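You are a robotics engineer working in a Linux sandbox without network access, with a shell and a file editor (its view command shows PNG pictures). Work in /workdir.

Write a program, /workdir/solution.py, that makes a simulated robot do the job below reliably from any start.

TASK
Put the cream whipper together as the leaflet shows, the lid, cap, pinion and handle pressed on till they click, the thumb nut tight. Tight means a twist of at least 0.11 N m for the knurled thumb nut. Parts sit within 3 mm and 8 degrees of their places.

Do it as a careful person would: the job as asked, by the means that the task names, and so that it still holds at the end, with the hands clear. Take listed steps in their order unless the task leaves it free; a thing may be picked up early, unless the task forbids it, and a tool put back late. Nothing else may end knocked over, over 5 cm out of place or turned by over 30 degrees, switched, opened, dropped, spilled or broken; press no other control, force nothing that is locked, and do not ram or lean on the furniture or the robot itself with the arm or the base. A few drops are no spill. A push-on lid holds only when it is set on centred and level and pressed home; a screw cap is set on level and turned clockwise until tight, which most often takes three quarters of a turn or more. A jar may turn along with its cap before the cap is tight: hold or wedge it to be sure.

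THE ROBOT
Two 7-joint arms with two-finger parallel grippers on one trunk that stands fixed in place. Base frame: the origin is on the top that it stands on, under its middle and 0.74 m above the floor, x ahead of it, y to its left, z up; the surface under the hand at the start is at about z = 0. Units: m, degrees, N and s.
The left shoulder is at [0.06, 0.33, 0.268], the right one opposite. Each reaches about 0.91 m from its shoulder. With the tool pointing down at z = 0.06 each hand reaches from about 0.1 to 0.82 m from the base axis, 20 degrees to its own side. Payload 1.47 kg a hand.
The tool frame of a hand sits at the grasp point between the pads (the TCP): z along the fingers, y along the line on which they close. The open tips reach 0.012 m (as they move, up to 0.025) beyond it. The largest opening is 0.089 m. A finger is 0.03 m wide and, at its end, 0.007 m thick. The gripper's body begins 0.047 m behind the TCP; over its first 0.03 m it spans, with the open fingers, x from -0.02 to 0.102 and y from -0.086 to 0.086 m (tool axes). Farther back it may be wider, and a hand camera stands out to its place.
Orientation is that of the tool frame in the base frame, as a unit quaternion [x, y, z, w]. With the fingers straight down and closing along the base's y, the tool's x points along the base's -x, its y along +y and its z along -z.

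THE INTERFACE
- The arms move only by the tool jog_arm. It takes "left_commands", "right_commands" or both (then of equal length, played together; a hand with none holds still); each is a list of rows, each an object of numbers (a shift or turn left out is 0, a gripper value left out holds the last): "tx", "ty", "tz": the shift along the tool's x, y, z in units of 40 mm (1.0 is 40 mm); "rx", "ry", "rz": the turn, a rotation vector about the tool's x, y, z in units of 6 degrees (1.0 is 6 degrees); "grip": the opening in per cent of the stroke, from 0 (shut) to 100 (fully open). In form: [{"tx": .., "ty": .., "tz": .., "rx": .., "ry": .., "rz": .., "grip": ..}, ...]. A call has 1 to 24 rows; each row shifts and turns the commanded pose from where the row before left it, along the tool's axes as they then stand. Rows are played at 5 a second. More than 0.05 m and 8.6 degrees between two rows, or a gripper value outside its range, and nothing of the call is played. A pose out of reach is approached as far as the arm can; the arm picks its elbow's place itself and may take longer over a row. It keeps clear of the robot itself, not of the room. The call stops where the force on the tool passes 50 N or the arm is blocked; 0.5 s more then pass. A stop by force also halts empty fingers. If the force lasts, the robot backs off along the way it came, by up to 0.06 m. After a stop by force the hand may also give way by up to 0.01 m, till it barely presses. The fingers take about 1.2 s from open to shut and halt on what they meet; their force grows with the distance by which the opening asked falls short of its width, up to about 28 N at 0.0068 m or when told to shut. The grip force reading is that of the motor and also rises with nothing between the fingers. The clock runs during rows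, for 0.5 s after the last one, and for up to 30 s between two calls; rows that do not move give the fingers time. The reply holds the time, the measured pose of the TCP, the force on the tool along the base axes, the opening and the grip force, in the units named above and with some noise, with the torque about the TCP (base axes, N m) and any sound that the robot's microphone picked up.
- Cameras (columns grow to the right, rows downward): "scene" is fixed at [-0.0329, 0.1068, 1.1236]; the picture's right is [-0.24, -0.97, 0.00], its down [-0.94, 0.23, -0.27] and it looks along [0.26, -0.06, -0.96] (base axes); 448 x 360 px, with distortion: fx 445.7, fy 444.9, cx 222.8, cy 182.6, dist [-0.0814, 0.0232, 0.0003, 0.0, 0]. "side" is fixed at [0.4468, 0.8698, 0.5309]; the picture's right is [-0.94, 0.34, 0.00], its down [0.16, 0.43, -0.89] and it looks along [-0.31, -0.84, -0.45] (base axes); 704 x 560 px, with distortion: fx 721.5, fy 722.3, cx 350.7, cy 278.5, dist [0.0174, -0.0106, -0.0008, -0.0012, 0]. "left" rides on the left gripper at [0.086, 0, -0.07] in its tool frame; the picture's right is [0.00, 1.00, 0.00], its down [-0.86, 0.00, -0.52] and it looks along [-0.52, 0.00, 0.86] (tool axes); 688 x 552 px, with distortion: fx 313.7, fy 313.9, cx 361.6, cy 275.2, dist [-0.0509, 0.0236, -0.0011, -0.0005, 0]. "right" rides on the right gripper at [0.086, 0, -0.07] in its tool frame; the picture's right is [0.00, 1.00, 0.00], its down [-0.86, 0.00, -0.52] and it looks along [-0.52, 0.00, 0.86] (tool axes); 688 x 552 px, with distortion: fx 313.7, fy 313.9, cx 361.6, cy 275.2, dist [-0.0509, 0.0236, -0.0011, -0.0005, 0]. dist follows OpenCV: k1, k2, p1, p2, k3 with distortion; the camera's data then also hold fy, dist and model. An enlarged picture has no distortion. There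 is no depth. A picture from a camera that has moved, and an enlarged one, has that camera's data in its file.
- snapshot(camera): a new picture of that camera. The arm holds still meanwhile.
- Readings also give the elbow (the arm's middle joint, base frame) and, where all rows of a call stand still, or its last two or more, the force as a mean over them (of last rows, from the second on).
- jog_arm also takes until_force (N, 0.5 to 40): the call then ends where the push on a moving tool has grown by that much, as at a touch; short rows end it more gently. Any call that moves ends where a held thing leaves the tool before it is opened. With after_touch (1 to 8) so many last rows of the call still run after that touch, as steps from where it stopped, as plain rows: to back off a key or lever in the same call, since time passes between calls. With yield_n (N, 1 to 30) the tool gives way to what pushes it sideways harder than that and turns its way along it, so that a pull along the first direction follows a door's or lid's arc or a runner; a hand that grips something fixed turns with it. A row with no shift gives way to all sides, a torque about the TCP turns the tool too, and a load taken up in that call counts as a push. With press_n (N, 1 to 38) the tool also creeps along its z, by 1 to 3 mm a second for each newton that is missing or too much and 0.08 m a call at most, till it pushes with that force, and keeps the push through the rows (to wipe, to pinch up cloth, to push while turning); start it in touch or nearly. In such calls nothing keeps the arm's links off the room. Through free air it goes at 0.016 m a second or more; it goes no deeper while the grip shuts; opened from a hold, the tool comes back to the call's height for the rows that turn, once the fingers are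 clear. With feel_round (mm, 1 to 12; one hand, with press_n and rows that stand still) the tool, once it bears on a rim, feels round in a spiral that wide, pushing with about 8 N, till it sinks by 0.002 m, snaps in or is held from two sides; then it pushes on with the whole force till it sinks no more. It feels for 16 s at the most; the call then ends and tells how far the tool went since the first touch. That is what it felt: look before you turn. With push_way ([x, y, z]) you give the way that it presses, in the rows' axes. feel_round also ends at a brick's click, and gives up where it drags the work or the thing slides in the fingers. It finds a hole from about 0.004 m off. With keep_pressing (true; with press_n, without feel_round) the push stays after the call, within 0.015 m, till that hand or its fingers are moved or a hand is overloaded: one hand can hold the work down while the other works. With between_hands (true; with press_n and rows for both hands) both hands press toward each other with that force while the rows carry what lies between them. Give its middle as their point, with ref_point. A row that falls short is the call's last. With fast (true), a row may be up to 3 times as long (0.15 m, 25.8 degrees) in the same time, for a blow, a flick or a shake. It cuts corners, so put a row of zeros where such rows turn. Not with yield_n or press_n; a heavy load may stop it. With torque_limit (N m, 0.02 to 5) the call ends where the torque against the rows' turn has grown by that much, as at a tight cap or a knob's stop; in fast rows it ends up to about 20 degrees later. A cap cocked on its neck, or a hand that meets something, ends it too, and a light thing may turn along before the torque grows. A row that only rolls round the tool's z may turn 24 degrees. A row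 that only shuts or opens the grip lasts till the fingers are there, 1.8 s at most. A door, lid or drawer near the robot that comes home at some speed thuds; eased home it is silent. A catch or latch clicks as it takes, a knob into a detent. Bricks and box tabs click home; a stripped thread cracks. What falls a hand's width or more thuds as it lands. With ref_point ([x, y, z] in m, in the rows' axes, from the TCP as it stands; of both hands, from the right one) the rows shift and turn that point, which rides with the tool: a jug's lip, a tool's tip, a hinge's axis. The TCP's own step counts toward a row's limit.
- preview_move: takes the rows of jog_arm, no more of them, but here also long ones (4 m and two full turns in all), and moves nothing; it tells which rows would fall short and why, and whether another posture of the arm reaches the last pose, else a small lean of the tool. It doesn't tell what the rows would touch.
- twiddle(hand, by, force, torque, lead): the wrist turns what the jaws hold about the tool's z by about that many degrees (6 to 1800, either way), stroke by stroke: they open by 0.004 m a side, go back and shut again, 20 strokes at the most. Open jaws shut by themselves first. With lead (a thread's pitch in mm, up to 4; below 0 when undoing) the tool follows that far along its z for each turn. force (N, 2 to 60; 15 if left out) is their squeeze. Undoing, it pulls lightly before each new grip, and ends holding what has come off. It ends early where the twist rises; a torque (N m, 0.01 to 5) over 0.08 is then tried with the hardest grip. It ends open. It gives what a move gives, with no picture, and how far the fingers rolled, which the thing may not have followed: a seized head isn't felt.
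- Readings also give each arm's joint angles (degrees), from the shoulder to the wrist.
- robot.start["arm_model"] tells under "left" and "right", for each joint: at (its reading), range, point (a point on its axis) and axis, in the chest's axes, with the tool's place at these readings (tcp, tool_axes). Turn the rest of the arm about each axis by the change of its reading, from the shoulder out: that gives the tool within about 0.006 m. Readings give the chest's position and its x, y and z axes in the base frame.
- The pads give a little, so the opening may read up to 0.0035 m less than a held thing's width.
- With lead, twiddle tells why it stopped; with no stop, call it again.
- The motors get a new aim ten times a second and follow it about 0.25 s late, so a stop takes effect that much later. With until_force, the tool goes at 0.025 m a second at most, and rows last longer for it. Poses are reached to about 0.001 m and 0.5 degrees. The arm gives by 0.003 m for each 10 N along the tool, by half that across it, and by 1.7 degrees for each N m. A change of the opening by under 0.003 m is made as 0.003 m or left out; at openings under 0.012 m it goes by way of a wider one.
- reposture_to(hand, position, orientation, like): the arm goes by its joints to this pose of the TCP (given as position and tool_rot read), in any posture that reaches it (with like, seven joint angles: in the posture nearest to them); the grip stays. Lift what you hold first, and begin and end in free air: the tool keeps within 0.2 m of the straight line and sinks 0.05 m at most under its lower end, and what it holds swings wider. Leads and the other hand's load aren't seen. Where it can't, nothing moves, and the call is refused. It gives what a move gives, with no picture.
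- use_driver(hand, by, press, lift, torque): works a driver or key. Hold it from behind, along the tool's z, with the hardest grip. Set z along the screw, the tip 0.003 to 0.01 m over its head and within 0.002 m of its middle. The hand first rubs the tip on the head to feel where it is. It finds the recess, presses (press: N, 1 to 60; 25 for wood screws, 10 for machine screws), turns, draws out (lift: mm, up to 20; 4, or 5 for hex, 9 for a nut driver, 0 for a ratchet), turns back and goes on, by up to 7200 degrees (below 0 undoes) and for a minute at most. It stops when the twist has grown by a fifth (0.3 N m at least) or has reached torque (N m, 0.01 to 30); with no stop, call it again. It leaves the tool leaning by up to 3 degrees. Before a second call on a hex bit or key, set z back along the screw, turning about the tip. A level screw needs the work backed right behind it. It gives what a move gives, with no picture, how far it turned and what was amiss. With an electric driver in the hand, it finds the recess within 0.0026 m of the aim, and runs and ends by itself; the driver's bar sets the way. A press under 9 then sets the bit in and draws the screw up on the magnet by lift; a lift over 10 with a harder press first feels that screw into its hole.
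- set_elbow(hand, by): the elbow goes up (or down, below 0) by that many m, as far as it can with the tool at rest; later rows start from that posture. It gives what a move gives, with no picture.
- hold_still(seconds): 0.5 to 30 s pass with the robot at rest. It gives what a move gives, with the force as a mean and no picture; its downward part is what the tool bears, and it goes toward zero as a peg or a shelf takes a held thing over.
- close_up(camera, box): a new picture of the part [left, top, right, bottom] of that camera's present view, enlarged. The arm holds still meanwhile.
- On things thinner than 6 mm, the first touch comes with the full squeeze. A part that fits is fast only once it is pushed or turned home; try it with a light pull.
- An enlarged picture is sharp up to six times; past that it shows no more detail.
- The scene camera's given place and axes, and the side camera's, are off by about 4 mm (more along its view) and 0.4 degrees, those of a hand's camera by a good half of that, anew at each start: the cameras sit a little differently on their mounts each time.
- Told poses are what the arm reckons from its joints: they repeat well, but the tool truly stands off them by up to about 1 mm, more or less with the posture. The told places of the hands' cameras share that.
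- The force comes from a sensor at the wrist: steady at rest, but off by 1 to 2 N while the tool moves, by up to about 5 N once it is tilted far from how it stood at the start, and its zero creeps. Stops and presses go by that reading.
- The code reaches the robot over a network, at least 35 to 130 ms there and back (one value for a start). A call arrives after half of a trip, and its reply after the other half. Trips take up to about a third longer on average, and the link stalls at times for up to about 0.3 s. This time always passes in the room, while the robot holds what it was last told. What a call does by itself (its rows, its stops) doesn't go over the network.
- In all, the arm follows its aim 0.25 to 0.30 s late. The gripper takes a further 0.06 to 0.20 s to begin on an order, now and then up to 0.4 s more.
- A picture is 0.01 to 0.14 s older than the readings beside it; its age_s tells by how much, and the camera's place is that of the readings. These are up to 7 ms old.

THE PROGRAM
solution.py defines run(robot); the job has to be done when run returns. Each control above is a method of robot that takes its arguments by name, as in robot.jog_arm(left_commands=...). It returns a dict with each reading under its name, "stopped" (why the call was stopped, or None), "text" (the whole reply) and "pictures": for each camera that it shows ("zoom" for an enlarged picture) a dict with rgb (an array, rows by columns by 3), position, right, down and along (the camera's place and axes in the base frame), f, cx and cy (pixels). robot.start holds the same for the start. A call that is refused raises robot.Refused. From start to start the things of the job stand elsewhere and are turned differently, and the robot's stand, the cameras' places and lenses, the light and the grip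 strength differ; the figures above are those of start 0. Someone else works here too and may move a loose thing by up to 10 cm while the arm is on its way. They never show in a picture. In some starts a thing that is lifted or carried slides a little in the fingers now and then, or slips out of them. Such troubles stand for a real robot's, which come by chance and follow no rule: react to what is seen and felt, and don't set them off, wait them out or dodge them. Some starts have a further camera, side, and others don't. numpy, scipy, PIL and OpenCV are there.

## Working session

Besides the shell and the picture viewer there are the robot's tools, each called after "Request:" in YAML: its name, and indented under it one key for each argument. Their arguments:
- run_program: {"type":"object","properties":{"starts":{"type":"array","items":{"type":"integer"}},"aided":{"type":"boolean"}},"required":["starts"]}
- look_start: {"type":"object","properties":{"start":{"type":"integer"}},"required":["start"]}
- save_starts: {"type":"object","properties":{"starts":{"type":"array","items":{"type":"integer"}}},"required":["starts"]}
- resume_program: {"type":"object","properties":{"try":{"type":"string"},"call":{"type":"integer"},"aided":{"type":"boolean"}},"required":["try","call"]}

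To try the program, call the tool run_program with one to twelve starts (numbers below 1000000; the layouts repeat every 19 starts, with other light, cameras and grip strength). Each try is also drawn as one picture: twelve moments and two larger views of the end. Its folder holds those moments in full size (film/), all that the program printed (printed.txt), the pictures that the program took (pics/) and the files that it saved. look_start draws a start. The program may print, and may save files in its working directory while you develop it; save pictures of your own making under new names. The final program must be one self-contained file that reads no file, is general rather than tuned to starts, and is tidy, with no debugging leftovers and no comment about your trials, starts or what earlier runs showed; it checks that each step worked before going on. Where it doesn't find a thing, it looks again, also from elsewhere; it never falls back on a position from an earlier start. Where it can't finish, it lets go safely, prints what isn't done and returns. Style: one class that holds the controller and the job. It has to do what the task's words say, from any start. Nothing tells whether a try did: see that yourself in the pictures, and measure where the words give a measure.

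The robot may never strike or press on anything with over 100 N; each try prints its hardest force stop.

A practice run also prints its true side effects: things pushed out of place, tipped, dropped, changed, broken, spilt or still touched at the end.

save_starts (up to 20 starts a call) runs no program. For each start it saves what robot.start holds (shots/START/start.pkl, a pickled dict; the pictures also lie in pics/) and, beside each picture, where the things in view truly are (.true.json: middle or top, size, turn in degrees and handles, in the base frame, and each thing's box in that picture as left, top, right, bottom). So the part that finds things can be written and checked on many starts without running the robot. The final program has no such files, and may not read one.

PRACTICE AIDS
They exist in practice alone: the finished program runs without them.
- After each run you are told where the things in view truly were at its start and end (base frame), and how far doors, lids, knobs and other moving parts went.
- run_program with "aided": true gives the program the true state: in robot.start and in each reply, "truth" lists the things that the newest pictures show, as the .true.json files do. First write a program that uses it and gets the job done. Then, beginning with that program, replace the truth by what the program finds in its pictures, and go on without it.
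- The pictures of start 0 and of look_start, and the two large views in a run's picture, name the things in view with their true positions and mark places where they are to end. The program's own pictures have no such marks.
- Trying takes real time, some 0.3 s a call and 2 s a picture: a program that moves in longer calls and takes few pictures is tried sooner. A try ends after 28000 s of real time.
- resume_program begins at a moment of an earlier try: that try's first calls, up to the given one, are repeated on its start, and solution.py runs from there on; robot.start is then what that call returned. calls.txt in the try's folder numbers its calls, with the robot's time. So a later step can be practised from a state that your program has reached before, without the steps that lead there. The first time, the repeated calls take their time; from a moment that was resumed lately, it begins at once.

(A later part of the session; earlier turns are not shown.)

```bash
cd /workdir && cat src/a_head.py src/a_init.py src/b_geom.py
```

```text
"""Assembles the cream whipper with two arms, guided by the hand cameras and the wrist force."""
import contextlib
import functools
import heapq
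import itertools

import cv2
import numpy as np
from scipy.spatial.transform import Rotation


class Whipper:
    """Controller and job. Poses are 4 x 4 matrices; lengths are in m, those of the tables in mm."""

    class Setback(Exception):
        """A step did not work out; lost names a part that has to be looked for."""

        def __init__(self, what, lost=None):
            super().__init__(what)
            self.lost = lost

    # Shapes, each in its own frame with z up from its foot.
    # Turned pieces are (x, y, closed profile of (radius, z)).
    TURNED = {
        'jar': [(0, 0, ((0, 0), (58.2, 0), (58.2, 90.5), (55.2, 93.7), (48.2, 93.7), (48.2, 106.8),
                        (47.2, 107.8), (44.1, 107.8), (51.1, 4), (0, 4))),
                (0, 0, ((0, 6.3), (12.8, 6.8), (3, 6.8), (3, 23.3), (2, 24.3), (0, 24.3)))],
        'dasher': [(0, 0, ((0, 0), (9, 0), (9, 93), (7, 95), (4, 95), (4, 121.5), (2.5, 123), (0, 123)))],
        'ring': [(0, 0, ((48.8, 0), (57.2, 0), (57.2, 6.5), (50.3, 6.5), (48.8, 5)))],
        'lid': [(0, 0, ((53, 0), (56, 0), (56, 13.5), (4.3, 13.5), (4.3, 6), (53, 6))),
                (-12, -36, ((0, 13.5), (9.5, 13.5), (9.5, 21.2), (0, 22))),
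                (46, 0, ((0, 13.5), (3.9, 13.5), (3.9, 39.5), (2.9, 39.5), (2.9, 51.7), (2.1, 52.5), (0, 52.5)))],
        'cap': [(0, 0, ((0, 9), (9.7, 9), (9.7, 1.2), (11, 0), (13.45, 0), (13.45, 15), (11.4, 17), (0, 17)))],
        'pinion': [(0, 0, ((0, 9), (4.1, 9), (4.1, 1.3), (5.4, 0), (9.8, 0), (9.8, 16), (7.5, 16), (7.5, 27),
                           (6.5, 28), (0, 28)))],
        'spacer': [(0, 0, ((4.3, 1), (5.3, 0), (9.5, 0), (9.5, 9), (5.3, 9), (4.3, 8)))],
        'wheel': [(0, 0, ((4.3, 0), (20, 0), (34.6, 6), (9.5, 6), (9.5, 16), (4.3, 16))),
                  (27, 0, ((0, 6), (3, 6), (3, 22), (2, 23), (0, 23)))],
        'nut': [(0, 0, ((3.25, 0), (7, 0), (7, 3.8), (12.55, 3.8), (12.55, 15), (3.25, 15)))],
        'handle': [(0, 0, ((0, 9), (3.2, 9), (3.2, 1.2), (4.4, 0), (7.5, 0), (7.5, 18), (10.2, 36), (9.3, 46.6),
                           (7.9, 48.7), (3.8, 50.6), (0, 51)))],
        'pin': [(0, 0, ((0, 0), (3, 0), (3, 15.5), (2, 16.5), (0, 16.5)))],
        'bowl': [(0, 0, ((0, 0), (70, 0), (116, 79), (110, 79), (0, 60)))],
    }
    # Blocks are (middle, half sizes, radius of their edges).
    BLOCKS = {
        'dasher': [((0, 0, 28), (38, 2.5, 28), 2.2), ((0, 0, 28), (2.5, 38, 28), 2.2)],
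        'lid': [((-39, 7, 34.2), (7, 18.8, 20.6), 5)],
    }
    CLEAR = ('jar',)
    # The turn after which a part that is not round looks the same again.
    PERIODS = {'dasher': 90, 'lid': 360, 'wheel': 360}

    # The leans (degrees) at which a part comes to rest, the likeliest first, if it doesn't just stand.
    RESTS = {'dasher': (0, 90), 'cap': (0, 90, 180), 'pinion': (90, 0, 180), 'spacer': (0, 90),
             'nut': (0, 90, 180), 'handle': (86, 0)}
    # The leans at which a dropped part may be propped against something else.
    PROPS = {'ring': (20, 40, 55, 70, 82)}
    # A thing's patch as seen from above (height, inner and outer radius) and its colour against the
    # table's: the ranges of log brightness, of red over green and of yellow over blue.
    LOOKS = {
        'jar': ((40, 0, 50), (-.6, .6), (-.2, -.028), (-.06, .13)),
        'lid': ((13, 0, 54), (-1.5, 1), (.28, 1.4), (.12, .85)),
        'ring': ((5, 50, 56), (-.8, .6), (.3, .8), (.3, .9)),
        'wheel': ((6, 0, 32), (-1, .7), (-.55, -.08), (.03, .26)),
        'dasher': ((38, 0, 26), (-1.1, .7), (.09, .33), (.2, .66)),
        'handle': ((9, 0, 10), (-1, .5), (.2, .5), (.3, .8)),
        'pinion': ((10, 0, 10), (-1.3, 1.2), (0, .38), (.25, 1.3)),
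        'nut': ((12, 0, 11), (-1.3, 1.3), (-.06, .38), (.2, 1.3)),
        'cap': ((14, 0, 12), (.25, 1.5), (-.08, .12), (-.08, .25)),
        'spacer': ((6, 0, 8), (-3, -.2), (-.1, .12), (-.1, .14)),
        'bowl': ((70, 0, 100), (-.6, 1), (-.03, .16), (.16, .7)),
    }
    SMALL = ('handle', 'pinion', 'nut', 'cap', 'spacer')

    # The leaflet's steps: what a part goes on, where its foot ends there, and how far it slides on.
    STEPS = {
        'dasher': ('jar', (0, 0, 9), 15.3),
        'ring': ('jar', (0, 0, 94.2), 14),
        'lid': ('jar', (0, 0, 102.4), 19.5),
        'cap': ('lid', (-12, -36, 13.5), 9),
        'pinion': ('lid', (0, 0, 14.5), 15.2),
        'spacer': ('lid', (46, 0, 13.5), 39),
        'wheel': ('lid', (46, 0, 23.3), 29.2),
        'nut': ('lid', (46, 0, 40.5), 12),
        'handle': ('wheel', (27, 0, 6.5), 16.5),
    }
    CLICKS = ('lid', 'cap', 'pinion', 'handle')
    # Where a pin stands out of a part: the height of the face to press on, and the fingers' opening.
    SHOULDERS = {'lid': (13.5, 16), 'spacer': (9, 12), 'wheel': (16, 12)}
    # The upright line on which the pads close (x, y, from z, to z), and the part's width there.
    GRIPS = {
        'dasher': (0, 0, 74, 93, 18),
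        'ring': (52, 0, 3, 6.5, 10.4),
        'lid': (-39, 7, 27, 50, 14),
        'cap': (0, 0, 4, 15, 27),
        'pinion': (0, 0, 4, 16, 19.6),
        'spacer': (0, 0, 2, 9, 19),
        'wheel': (0, 0, 8, 16, 19),
        'nut': (0, 0, 7, 15, 25),
        'handle': (0, 0, 30, 44, 20),
    }
    # Where that line is no axis of symmetry: the ways that the camera's side may face on the part.
    FACINGS = {'ring': (90, -90), 'lid': (90, -90), 'wheel': (0, 180, 15, -15, 165, -165, 30, -30, 150, -150)}

    # The places (x, y) that the survey looks down at, and the way that the camera faces there.
    VIEWS = ((.38, .34, 0), (.35, .05, 0), (.35, -.1, 0), (.38, -.34, 0), (.15, .15, 180), (.15, -.15, 180),
             (.25, .5, 90), (.25, -.5, -90), (.42, -.15, 90), (.42, .15, -90))

    HANDS = ('left', 'right')
    THREAD = .007
    PITCH = 1.0
    TWIST = .14
    TRIES = 20
    STROKE = .089
    CELL = .002
    DETAIL = 6500

    def __init__(self, robot):
        self.robot = robot
        self.state = dict(robot.start)
        self.arms, self.lenses, self.mounts, self.corrections, self.aims = {}, {}, {}, {}, {}
        for hand in self.HANDS:
            arm = {key: np.array(value, float) for key, value in robot.start['arm_model'][hand].items()}
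            arm['point'] += robot.start['chest position']
            arm['tool'] = self.pose(robot.start[hand + '_position'])
            arm['tool'][:3, :3] = Rotation.from_matrix(arm['tool_axes'].T).as_matrix()
            pic = robot.start['pictures'][hand]
            self.arms[hand], self.aims[hand] = arm, arm['tool']
            self.lenses[hand] = {key: pic[key] for key in ('f', 'fy', 'cx', 'cy', 'dist', 'rgb')}
            self.mounts[hand] = np.linalg.inv(arm['tool']) @ self.camera_pose(pic)
            self.corrections[hand] = np.eye(4)
        self.parts = {}      # name: pose of each part that stands by itself or is built in
        self.scores = {}     # name: how well a loose thing matched when it was found
        self.built = []
        self.placed = None   # the part that is on its pin, but not yet known to be home
        self.held = None     # (hand, name, pose in the tool frame)
        self.active = None   # the hand that is not parked
        self.grasp = None    # (hand, pose in the tool frame) as last planned
        self.barred = []     # the grasps that have failed on the present part
        self.misses = 0      # how often the present part has not gone on
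        self.cramped = 0     # how often there was no room to take the present part
        self.fast = False    # whether the present part has clicked or is tight
        self.leaflet = None  # its pose
        self.skins = {name: self.skin(name) for name in self.TURNED}
        self.cells = np.stack(np.meshgrid(np.arange(-.1, .75, self.CELL), np.arange(-.64, .68, self.CELL), [0]), -1)[:, :, 0]

    # ------------------------------------------------------------------ geometry

    @staticmethod
    def pose(place=(0, 0, 0), yaw=0.0, pitch=0.0):
        """The pose at a place, pitched about its y and then turned about the vertical (degrees)."""
        T = np.eye(4)
        T[:3, :3] = Rotation.from_euler('ZY', [yaw, pitch], degrees=True).as_matrix()
        T[:3, 3] = place
        return T

    @staticmethod
    def put(T, points):
        return np.asarray(points) @ T[:3, :3].T + T[:3, 3]

    @staticmethod
    def shifted(T, by):
        T = T.copy()
        T[:3, 3] += by
        return T

    @staticmethod
    def yaw(T):
        return np.degrees(np.arctan2(-T[0, 1], T[1, 1]))

    @staticmethod
    def heading(T):
        """The way that the top of a lying part points."""
        return np.degrees(np.arctan2(T[1, 2], T[0, 2]))

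    @staticmethod
    def lean(T):
        return np.degrees(np.arccos(np.clip(T[2, 2], -1, 1)))

    @staticmethod
    def unit(v):
        return v / np.maximum(np.linalg.norm(v, axis=-1, keepdims=True), 1e-12)

    @staticmethod
    def box_gap(points, middle, half):
        d = np.abs(points - middle) - half
        return np.linalg.norm(np.maximum(d, 0), axis=-1) + np.minimum(d.max(axis=-1), 0)

    @staticmethod
    def tip(opening):
        """How far the fingertips reach beyond the TCP."""
        return np.interp(opening, [0, .01, .02, .03, .05, .07, .089],
                         [.0245, .0252, .0254, .025, .0232, .019, .0125])

    def hand_boxes(self, opening):
        """The gripper as boxes (middles, half sizes) in the tool frame."""
        w, t = opening * 500, self.tip(opening) * 1000
        spans = [(-30, 34, -53, 53, -147, -42), (-58, -30, -18, 18, -116, -70),
                 (68, 112, -16, 16, -98, -56), (34, 75, -6, 6, -126, -80),
                 (-40, 40, -42, 42, -270, -147)]
        for x, y0, y1, z0, z1 in [(15.5, w, w + 7, t - 12, t), (15.5, w, w + 15, t - 48, t - 12),
                                  (13, w + 3, w + 28, t - 62, t - 40),
                                  (8, w + 10, 55 + .75 * w, -85, t - 56)]:
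            spans += [(-x, x, y0, y1, z0, z1), (-x, x, -y1, -y0, z0, z1)]
        spans = np.array(spans).reshape(-1, 3, 2) / 1000
        return spans.mean(2), np.diff(spans, axis=2)[..., 0] / 2

    @staticmethod
    @functools.lru_cache(None)
    def section(profile):
        """The inside of a profile as a mask, by tenths of a mm of radius and height."""
        corners = np.array(profile) * 10
        corners[corners[:, 0] == 0, 0] = -9
        mask = np.zeros(corners.max(0).astype(int)[::-1] + 4, np.uint8)
        cv2.fillPoly(mask, [(corners * 16).round().astype(np.int32)], 1, shift=4)
        mask[0] = 0
        return cv2.erode(mask, np.ones((5, 5))).T > 0

    def inside(self, name, points):
        """Which points (mm, in the part's frame) lie within the opaque body of a part."""
        hit = np.zeros(points.shape[:-1], bool)
        for x, y, profile in self.TURNED[name][name in self.CLEAR:]:
            mask = self.section(profile)
            at = np.hypot(points[..., 0] - x, points[..., 1] - y), points[..., 2]
            hit |= mask[tuple(np.clip(v * 10 + .5, 0, n - 1).astype(int) for v, n in zip(at, mask.shape))]
        for middle, half, edge in self.BLOCKS.get(name, ()):
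            hit |= self.box_gap(points, middle, np.subtract(half, edge)) < edge - .15
        return hit

    def contours(self, name, eye, step):
        """Points and tangents (mm, part's frame) of the creases and silhouettes seen from eye."""
        points, tangents = [], []

        def line(a, b):
            n = int(np.linalg.norm(b - a) / step)
            if n > 1:
                points.append(a + np.outer((np.arange(n) + .5) / n, b - a))
                tangents.append(np.tile(self.unit(b - a), (n, 1)))

        for x, y, profile in self.TURNED[name]:
            o = np.array(profile, float)
            ways = self.unit(o - np.roll(o, 1, 0))
            for (r, z), before, after in zip(o, ways, np.roll(ways, -1, 0)):
                a = np.linspace(0, 2 * np.pi, int(max(16, 6.3 * r / step)), endpoint=False)
                out = (eye[0] - x) * np.cos(a) + (eye[1] - y) * np.sin(a) - r
                facing = [out * dz - (eye[2] - z) * dr > 0 for dr, dz in (before, after)]
                a = a[((before @ after < .85) | (facing[0] != facing[1])) & (r > 0)]
                points.append(np.c_[x + r * np.cos(a), y + r * np.sin(a), z + 0 * a])
                tangents.append(np.c_[-np.sin(a), np.cos(a), 0 * a])
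            bearing, reach = np.arctan2(eye[1] - y, eye[0] - x), np.hypot(eye[0] - x, eye[1] - y)
            for (r0, z0), (r1, z1) in zip(o, o[1:]):
                grazing = (r0 + (r1 - r0) * (eye[2] - z0) / max(z1 - z0, 1e-6)) / reach
                if z1 > z0 and abs(grazing) < 1:
                    for a in bearing + np.arccos(grazing) * np.array([1, -1]):
                        line(*(np.array([x + r * np.cos(a), y + r * np.sin(a), z])
                               for r, z in ((r0, z0), (r1, z1))))
        for middle, half, edge in self.BLOCKS.get(name, ()):
            core = np.subtract(half, edge)
            for axis in np.eye(3):
                for signs in np.unique(np.array(list(np.ndindex(2, 2, 2))) * 2 * (1 - axis) - (1 - axis), axis=0):
                    at = middle + signs * core
                    out = self.unit(np.cross(axis, eye - at))
                    out *= np.sign(out @ signs)
                    if (out * signs >= 0).all():
                        line(at + out * edge - axis * core, at + out * edge + axis * core)
        return np.vstack(points), np.vstack(tangents)
```

```bash
cd /workdir && cat src/c_fit.py src/d_plan.py
```

```text
    # ------------------------------------------------------------------ measuring parts in pictures

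    @staticmethod
    def project(pic, points):
        """Pixels and depths of base-frame points."""
        local = (np.asarray(points) - pic['eye'][:3, 3]) @ pic['eye'][:3, :3]
        depth = local[..., 2]
        x, y = (local[..., i] / np.maximum(depth, 1e-3) for i in (0, 1))
        k1, k2, p1, p2 = pic.get('dist', np.zeros(4))[:4]
        rr = np.minimum(x * x + y * y, 3)
        gain = 1 + k1 * rr + k2 * rr * rr
        u = x * gain + 2 * p1 * x * y + p2 * (rr + 2 * x * x)
        v = y * gain + 2 * p2 * x * y + p1 * (rr + 2 * y * y)
        return np.stack([pic['f'] * u + pic['cx'], pic.get('fy', pic['f']) * v + pic['cy']], -1), depth

    @staticmethod
    def sample(image, pixels):
        flat = pixels.reshape(-1, 2).astype(np.float32)
        flat = np.vstack([flat, np.zeros((-len(flat) % 1000, 2), np.float32)]).reshape(-1, 1000, 2)
        values = cv2.remap(image, flat, None, cv2.INTER_LINEAR).reshape(flat.size // 2, -1)
        return values[:pixels.size // 2].reshape(pixels.shape[:-1] + (-1,))

    @staticmethod
    def gradients(pic, blur):
        """Per pixel: edge energy, and its two components by doubled edge angle."""
        if blur not in pic:
            tones = np.log(pic['rgb'].astype(np.float32) + 25)
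            grey = tones.mean(2, keepdims=True)
            tones = cv2.GaussianBlur(grey + 1.5 * (tones - grey), (0, 0), blur)
            gx, gy = (cv2.Sobel(tones, cv2.CV_32F, *d) * (blur / 8) for d in ((1, 0), (0, 1)))
            xx, yy, xy = (gx * gx).mean(2), (gy * gy).mean(2), (gx * gy).mean(2)
            pic[blur] = np.dstack([xx + yy, xx - yy, 2 * xy])
        return pic[blur]

    def hidden(self, pic, points, things):
        """Which points the picture can't show, for its border, the gripper or the given parts."""
        pixels, depth = self.project(pic, points)
        size = np.array(pic['rgb'].shape[1::-1])
        lost = (depth < .02) | (pixels < 6).any(-1) | (pixels > size - 7).any(-1)
        if 'tool' in pic:
            back = np.linalg.inv(pic['tool'])
            eye = self.put(back, pic['eye'][:3, 3])
            way = self.put(back, points) - eye
            way[np.abs(way) < 1e-9] = 1e-9
            middles, halves = self.hand_boxes(pic['opening'])
            for i in [0, *range(5, len(middles))]:
                a, b = (middles[i] - halves[i] - eye) / way, (middles[i] + halves[i] - eye) / way
                lost |= np.minimum(a, b).max(1) < np.minimum(np.maximum(a, b).min(1), 1)
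        ways = self.unit(pic['eye'][:3, 3] - points)
        along = np.r_[.4, .8, 1.4, 2, 3, 4, 6, 8, np.arange(10, 60, 3), np.arange(60, 130, 5)] / 1000
        for name, T in things:
            aside = np.linalg.norm(np.cross(self.middle(name, T) - points, ways), axis=1)
            near = ~lost & (aside < np.hypot(self.radius(name), self.height(name) / 2))
            rays = points[near, None] + ways[near, None] * along[:, None]
            lost[near] = self.inside(name, self.put(np.linalg.inv(T), rays) * 1000).any(1)
        return lost

    def outline(self, pic, things, others, count=450):
        """The visible edge points and tangents of parts that belong together, in the base frame."""
        view = 300 * max(self.project(pic, self.middle(*things[0]))[1], .05) / pic['f']
        reach = min(view, max(self.radius(name) for name, _ in things))
        points, tangents = [], []
        for name, T in things:
            eye = self.put(np.linalg.inv(T), pic['eye'][:3, 3]) * 1000
            p, t = self.contours(name, eye, max(.4, reach * 18000 / count))
            points.append(self.put(T, p / 1000))
            tangents.append(t @ T[:3, :3].T)
        points, tangents = np.vstack(points), np.vstack(tangents)
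        seen = ~self.hidden(pic, points, [*things, *others])
        return points[seen], tangents[seen]

    def radius(self, name):
        sizes = [r + np.hypot(x, y) for x, y, profile in self.TURNED[name] for r, _ in profile]
        return max(sizes + [max(half[:2]) for _, half, _ in self.BLOCKS.get(name, ())]) / 1000

    def height(self, name):
        tops = [z for *_, profile in self.TURNED[name] for _, z in profile]
        return max(tops + [m[2] + half[2] for m, half, _ in self.BLOCKS.get(name, ())]) / 1000

    def middle(self, name, T):
        return self.put(T, [0, 0, self.height(name) / 2])

    def in_picture(self, pic, points, tangents):
        """Pixels of edge points and the edges' normals there."""
        pixels = self.project(pic, points)[0]
        way = self.unit(self.project(pic, points + tangents * 1e-4)[0] - pixels)
        return pixels, way[..., ::-1] * [1, -1]

    def agreement(self, pic, pixels, normals, blur):
        """How well the picture's edges run along the given ones: 1 at best, 0 by chance."""
        g = self.sample(self.gradients(pic, blur), pixels)
        nx, ny = normals[..., 0], normals[..., 1]
        return (g[..., 1] * (nx * nx - ny * ny) + g[..., 2] * 2 * nx * ny) / (g[..., 0] + .02 ** 2)

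    def search(self, pic, things, others, span, turns, axes):
        """The few shifts (within span, along two axes) and turns in their plane that match best."""
        centre = self.middle(*things[0])
        per_m = pic['f'] / max(self.project(pic, centre)[1], .03)
        apart = np.ptp(turns[:2])
        blur = float(np.clip(round(per_m * max(span / 14, self.radius(things[0][0]) * apart / 300)), 1.5, 5))
        stride = 1.2 * blur / per_m
        steps = np.arange(-(span // stride), span // stride + 1) * stride
        shifts = np.stack(np.meshgrid(steps, steps), -1) @ axes
        peaks = []
        for turn in turns:
            move = self.pose(centre)
            move[:3, :3] = Rotation.from_rotvec(np.radians(turn) * np.cross(*axes)).as_matrix()
            move = move @ self.pose(-centre)
            points, tangents = self.outline(pic, [(n, move @ T) for n, T in things], others, 200)
            if len(points) > 15:
                normals = self.in_picture(pic, points, tangents)[1]
                pixels = self.project(pic, points + shifts[:, :, None])[0]
                scores = np.float32(self.agreement(pic, pixels, normals, blur).mean(-1))
                top = scores >= cv2.dilate(scores, np.ones((3, 3)))
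                peaks += [(score, shift, turn, move) for score, shift in zip(scores[top], shifts[top])]
        found = []
        for _, shift, turn, move in sorted(peaks, key=lambda peak: -peak[0])[:40]:
            if all(np.linalg.norm(shift - s) > 1.9 * stride or abs(turn - t) > 1.5 * apart for s, t, _ in found):
                found.append((shift, turn, self.shifted(move, shift)))
        return [move for *_, move in found]

    def edge_offsets(self, pic, pixels, normals, reach):
        """For each edge point: how far off the picture's edge lies (px), and how clear it is."""
        steps = np.arange(-reach - 1, reach + 1.1, .5)
        g = self.sample(self.gradients(pic, 1.5 if reach > 4 else 1.0),
                        pixels[:, None] + normals[:, None] * steps[:, None])
        nx, ny = normals[:, :1], normals[:, 1:]
        across = np.sqrt(np.maximum(g[..., 1] * (nx * nx - ny * ny) + g[..., 2] * 2 * nx * ny, 0))
        left, here, right = across[:, :-2], across[:, 1:-1], across[:, 2:]
        clear = here ** 2 / (g[:, 1:-1, 0] + .015 ** 2) * (here > left) * (here >= right)
        clear *= here > .25 * across.max(1, keepdims=True)
        i = np.arange(len(g)), (clear * here ** .3 * np.exp(-(steps[1:-1] / reach) ** 2)).argmax(1)
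        bend = np.minimum(left[i] - 2 * here[i] + right[i], -1e-9)
        return steps[1:-1][i[1]] + np.clip(.25 * (left[i] - right[i]) / bend, -.5, .5), clear[i]

    def refine(self, pic, things, others, slack, frame):
        """Fits the edges of parts that move as one. slack is the likely error of the given pose of
        the first: mm along and degrees about the frame's axes. Gives that pose and the share of
        the edges that was found."""
        name, T = things[0]
        prior = T
        riders = [(n, np.linalg.inv(T) @ own) for n, own in things]
        slack = np.maximum(np.r_[np.array(slack[:3]) / 1000, np.radians(slack[3:])], 1e-7)
        for reach in (9, 7, 5, 4, 3, 3):
            points, tangents = self.outline(pic, [(n, T @ own) for n, own in riders], others)
            if len(points) < 20:
                return T, 0.0
            pixels, normals = self.in_picture(pic, points, tangents)
            offsets, clear = self.edge_offsets(pic, pixels, normals, reach)
            centre = self.middle(name, T)
            nudges = [*frame.T, *(np.cross(axis, points - centre) for axis in frame.T)]
            slopes = np.stack([((self.project(pic, points + 1e-5 * d)[0] - pixels) * normals).sum(1)
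                               for d in nudges], 1) / 1e-5 * slack
            drift = np.r_[(centre - self.middle(name, prior)) @ frame,
                          Rotation.from_matrix(T[:3, :3] @ prior[:3, :3].T).as_rotvec() @ frame] / slack
            step = np.zeros(6)
            for _ in range(4):
                miss = offsets - slopes @ step
                weights = clear / (1 + (miss / (reach / 3)) ** 2) ** 2 * 60 / len(points)
                step = np.linalg.solve(slopes.T * weights @ slopes + np.eye(6),
                                       slopes.T * weights @ offsets - drift)
            move = self.pose(centre + frame @ (step * slack)[:3])
            move[:3, :3] = Rotation.from_rotvec(frame @ (step * slack)[3:]).as_matrix()
            T = move @ self.pose(-centre) @ T
        return T, float((clear * (np.abs(miss) < 2)).mean())

    # ------------------------------------------------------------------ reach and clearance

    def skin(self, name):
        """Points spread over a part's surface, in its own frame."""
        points = []
        for x, y, profile in self.TURNED[name]:
            o = np.array(profile, float)
            for a, b in zip(o, o[1:]):
                for r, z in np.linspace(a, b, int(np.linalg.norm(b - a) / 6) + 2):
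                    turn = np.linspace(0, 2 * np.pi, int(r * 1.1) + 4, endpoint=False)
                    points.append(np.c_[x + r * np.cos(turn), y + r * np.sin(turn), z + 0 * turn])
        for middle, half, _ in self.BLOCKS.get(name, ()):
            grid = np.meshgrid(*(np.linspace(-h, h, int(h / 3) + 2) for h in half))
            points.append(np.stack(grid, -1).reshape(-1, 3) + middle)
        return np.unique(np.vstack(points).round(1), axis=0) / 1000

    @staticmethod
    def sheet(across, up):
        """Points of the leaflet in its own frame, from -1 to 1 across it and from 0 to 1 up it."""
        return np.c_[(up - .5) * .193, across * .21, up * .265]

    def obstacles(self, skip=()):
        """Balls (x, y, z, radius) over all that stands on the table, the robot's fixed parts too."""
        balls = [(x, y, .097, .018) for x in np.arange(-.1, .07, .02) for y in (-.015, .015)]
        balls += [(-.005 - .26 * z, 0, .11 + z, .026) for z in np.arange(0, .7, .025)]
        balls += [(0, 0, .02, .06)]
        for arm in self.arms.values():
            x, y = arm['point'][0, :2]
            balls += [(x, y, z, .05) for z in np.arange(.03, .22, .03)]
            balls += [(x + .057 * np.cos(a), y + .057 * np.sin(a), .004, .008) for a in np.arange(0, 6.3, .2)]
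            balls += [(x - .075, y, .035, .035)]
        if self.leaflet is not None and 'leaflet' not in skip:
            across, up = (a.ravel() for a in np.meshgrid(np.linspace(-1, 1, 25), np.linspace(0, 1, 19)))
            balls += [(*point, .014) for point in self.put(self.leaflet, self.sheet(across, up))]
        points = [self.put(T, self.skins[name]) for name, T in self.parts.items() if name not in skip]
        return np.vstack([balls, *(np.c_[p, np.zeros(len(p))] for p in points)])

    def idle_arm(self, hand):
        """Balls over the room that the robot keeps free round a parked arm."""
        x, y = self.arms[hand]['point'][0, :2]
        return [(x, y, z, r) for z, r in ((.05, .08), (.15, .09), (.27, .135), (.38, .1), (.48, .09), (.57, .09))]

    def hand_gap(self, T, opening, balls):
        """The gripper's clearance at a pose; its body counts 6 mm bigger than it is."""
        middles, halves = self.hand_boxes(opening)
        padding = np.where(np.isin(np.arange(len(middles)), (5, 6, 7, 8)), 0, .006)
        floor = self.put(T, middles)[:, 2] - halves @ np.abs(T[2, :3]) - padding
        gap = (floor + (padding == 0) * .02).min()
        local = (balls[:, :3] - T[:3, 3]) @ T[:3, :3]
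        near = self.box_gap(local, (.027, 0, -.122), (.085, .09, .148)) < balls[:, 3] + .025
        if near.any():
            gaps = self.box_gap(local[near, None], middles, halves) - padding - balls[near, 3:]
            gap = min(gap, gaps.min())
        return min(gap, .02)

    def load_gap(self, name, T, balls):
        """The clearance of a carried part, taken as a cylinder."""
        local = (balls[:, :3] - T[:3, 3]) @ T[:3, :3]
        half = self.height(name) / 2
        d = np.c_[np.hypot(local[:, 0], local[:, 1]) - self.radius(name), np.abs(local[:, 2] - half) - half]
        return (np.linalg.norm(np.maximum(d, 0), axis=1) - balls[:, 3]).min()

    def chain(self, hand, q):
        """Joint places, joint axes and tool poses for rows of joint angles."""
        arm = self.arms[hand]
        R, t = np.tile(np.eye(3), (len(q), 1, 1)), np.zeros((len(q), 3))
        places, axes = [], []
        for point, axis, turn in zip(arm['point'], self.unit(arm['axis']), np.radians(q - arm['at']).T):
            places.append(R @ point + t)
            axes.append(R @ axis)
            R = R @ Rotation.from_rotvec(turn[:, None] * axis).as_matrix()
            t = places[-1] - R @ point
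        T = np.tile(np.eye(4), (len(q), 1, 1))
        T[:, :3, :3], T[:, :3, 3] = R, t
        return np.stack(places, 1), np.stack(axes, 1), T @ arm['tool']

    def joint_room(self, hand, q):
        low, high = self.arms[hand]['range'].T
        return np.minimum(q - low, high - q)

    def solve(self, hand, q, targets, rounds, free=None):
        """Joint angles near q that reach the targets, and which of them do. Unless the free joints
        are given, those near their limits are spared."""
        for _ in range(rounds):
            places, axes, T = self.chain(hand, q)
            turn = Rotation.from_matrix(targets[..., :3, :3] @ T[:, :3, :3].transpose(0, 2, 1)).as_rotvec()
            miss = np.c_[targets[..., :3, 3] - T[:, :3, 3], .2 * turn]
            ease = np.clip(self.joint_room(hand, q) / 25, .15, 1) if free is None else np.tile(free, (len(q), 1))
            J = np.concatenate([np.cross(axes, T[:, None, :3, 3] - places), .2 * axes], 2) * ease[..., None]
            step = J @ np.linalg.solve(J.transpose(0, 2, 1) @ J + 3e-5 * np.eye(6), miss[..., None])
            step = np.degrees(step[..., 0]) * ease
            q = q + step * np.minimum(1, 25 / (np.abs(step).max(1, keepdims=True) + 1e-9))
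        return q, np.linalg.norm(miss, axis=1) < .001

    def arm_balls(self, hand, q):
        """Balls over the shoulder (0-2), upper arm (3-5), elbow (6-7), forearm (8-11) and wrist."""
        places, axes, T = self.chain(hand, q)
        shoulder, top, elbow, wrist = (places[:, i] for i in (1, 2, 3, 5))
        back = axes[:, 4] * np.sign(((elbow - wrist) * axes[:, 4]).sum(1, keepdims=True))
        centres = ([shoulder + k * axes[:, 1] for k in (-.045, 0, .045)]
                   + [shoulder + k * (top - shoulder) for k in (.25, .5, .75)]
                   + [elbow + k * axes[:, 3] for k in (-.035, .035)]
                   + [wrist + k * back for k in (.28, .21, .14, .07)]
                   + [wrist + k * axes[:, 5] for k in (-.025, .025)] + [T[:, :3, 3] - .22 * T[:, :3, 2]])
        return np.stack(centres, 1), np.array([.055] * 8 + [.045] * 7), T

    def arm_gap(self, hand, q, opening, balls):
        """For rows of joint angles: the clearance of the arm from itself and from the balls."""
        centres, radii, T = self.arm_balls(hand, q)
        apart = np.linalg.norm(centres[:, 10:, None] - centres[:, None, :5], axis=-1)
        gaps = [(apart - radii[10:, None] - radii[:5]).min((1, 2))]
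        local = (centres[:, :11] - T[:, None, :3, 3]) @ T[:, :3, :3]
        gaps.append((self.box_gap(local[:, :, None], *self.hand_boxes(opening)) - radii[:11, None]).min((1, 2)))
        moving = centres[:, 5:]
        gaps.append((moving[..., 2] - radii[5:] - .02).min(1))
        balls = balls[balls[:, 2] + balls[:, 3] > moving[..., 2].min() - .09]
        balls = np.vstack([balls[balls[:, 3] > 0], balls[balls[:, 3] == 0][::9] + [0, 0, 0, .015]])
        if len(balls):
            squares = (moving ** 2).sum(-1)[..., None] + (balls[:, :3] ** 2).sum(1) - 2 * moving @ balls[:, :3].T
            gaps.append((np.sqrt(np.abs(squares)) - radii[5:, None] - balls[:, 3]).min((1, 2)))
        return np.min(gaps, 0)

    def postures(self, hand, path, opening, balls):
        """The best joint angles at the path's first pose from which the arm can follow all of it,
        with their cost; None if there are none."""
        arm, end = self.arms[hand], path[-1]
        if np.linalg.norm(end[:3, 3] - .2 * end[:3, 2] - arm['point'][1]) > .85:
            return None
        sign = arm['axis'][0, 2]
        wrist = end[:3, 3] - .2 * end[:3, 2] - arm['point'][0]
        bearing = np.degrees(np.arctan2(wrist[1], wrist[0]))
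        seeds = np.array([(bearing - .9 * swivel, -25, swivel, 130, roll, 70, 0)
                          for swivel in (0, 15, -15, 35, -35, 60, -60, 90, -90) for roll in (0, 80, -80)], float)
        seeds[:, 0:5:2] *= sign
        R = self.chain(hand, seeds)[2][:, :3, :3].transpose(0, 2, 1) @ end[:3, :3]
        seeds[:, 6] = -sign * np.degrees(np.arctan2(R[:, 1, 0] - R[:, 0, 1], R[:, 0, 0] + R[:, 1, 1]))
        seeds[:, 6] *= -sign * np.sign(arm['axis'][6] @ arm['tool'][:3, 2])
        q, fine = self.solve(hand, seeds, end, 18, np.array([1, 1, 0, 1, 1, 1, 1]))
        q[:, 0::2] = (q[:, 0::2] + 180) % 360 - 180
        cost = np.abs(q[:, 2]) / 100 + np.abs(q[:, 4]) / 150
        room, gap = np.full(len(q), 25.0), np.full(len(q), .03)
        for T in path[::-1]:
            q, reached = self.solve(hand, q, T, 5)
            room = np.min([room, self.joint_room(hand, q).min(1), q[:, 3] - 25, q[:, 5] - 10], 0)
            fine &= reached & (room > 3)
            if not fine.any():
                return None
            q, cost, room, gap, fine = (a[fine] for a in (q, cost, room, gap, fine))
            gap = np.minimum(gap, self.arm_gap(hand, q, opening, balls))
            fine = gap > 0
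        cost = np.where(fine, cost + (25 - room) / 25 + (.03 - gap) * 40, np.inf)
        return (q[cost.argmin()], cost.min()) if fine.any() else None

    def way_in(self, T, back):
        """The poses from travelling height down to T, by way of a hovering one that is back from it."""
        rise = max(self.travel_height() - T[2, 3] - back[2], 0)
        return ([self.shifted(T, back + np.array([0, 0, k * rise])) for k in (1, .5)]
                + [self.shifted(T, k * np.array(back)) for k in (1, .6, .3, 0)])

    def travel_height(self):
        tallest = max([.13] + [T[2, 3] + self.height(name) for name, T in self.parts.items()])
        hang = .03
        if self.held:
            hang = max(hang, self.put(self.held[2], self.skins[self.held[1]])[:, 2].max())
        return tallest + hang + .05

    def ranked(self, options, balls):
        """Yields those options that are clear and in reach, the best first. An option is a dict
        with hand, tool, opening, back (from there to where it hovers) and cost."""
        waiting = [(o['cost'], i, 0, o) for i, o in enumerate(options)]
        heapq.heapify(waiting)
        around = {hand: np.vstack([balls, self.idle_arm(self.other(hand))]) for hand in self.HANDS}
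        while waiting:
            cost, i, stage, o = heapq.heappop(waiting)
            balls = around[o['hand']]
            if stage == 0:
                o['path'] = self.way_in(o['tool'], o['back'])
                gap = .02
                for T in o['path'][::-1]:
                    gap = min(gap, self.hand_gap(T, o['opening'], balls))
                    if 'load' in o:
                        gap = min(gap, self.load_gap(o['load'][0], T @ o['load'][1], balls))
                    if gap < .001:
                        break
                else:
                    heapq.heappush(waiting, (cost + max(.012 - gap, 0) * 120, i, 1, o))
            elif stage == 1:
                found = self.postures(o['hand'], o['path'], o['opening'], balls)
                if found:
                    o['joints'] = found[0]
                    heapq.heappush(waiting, (cost + found[1], i, 2, o))
            else:
                yield dict(o, cost=cost)

    def tool_pose(self, place, yaw, tilt=0.0):
        """The tool with its camera side toward yaw, leaning away from that side by tilt degrees."""
        return self.pose(place, yaw, -tilt) @ np.diag([1.0, -1, -1, 1])
```

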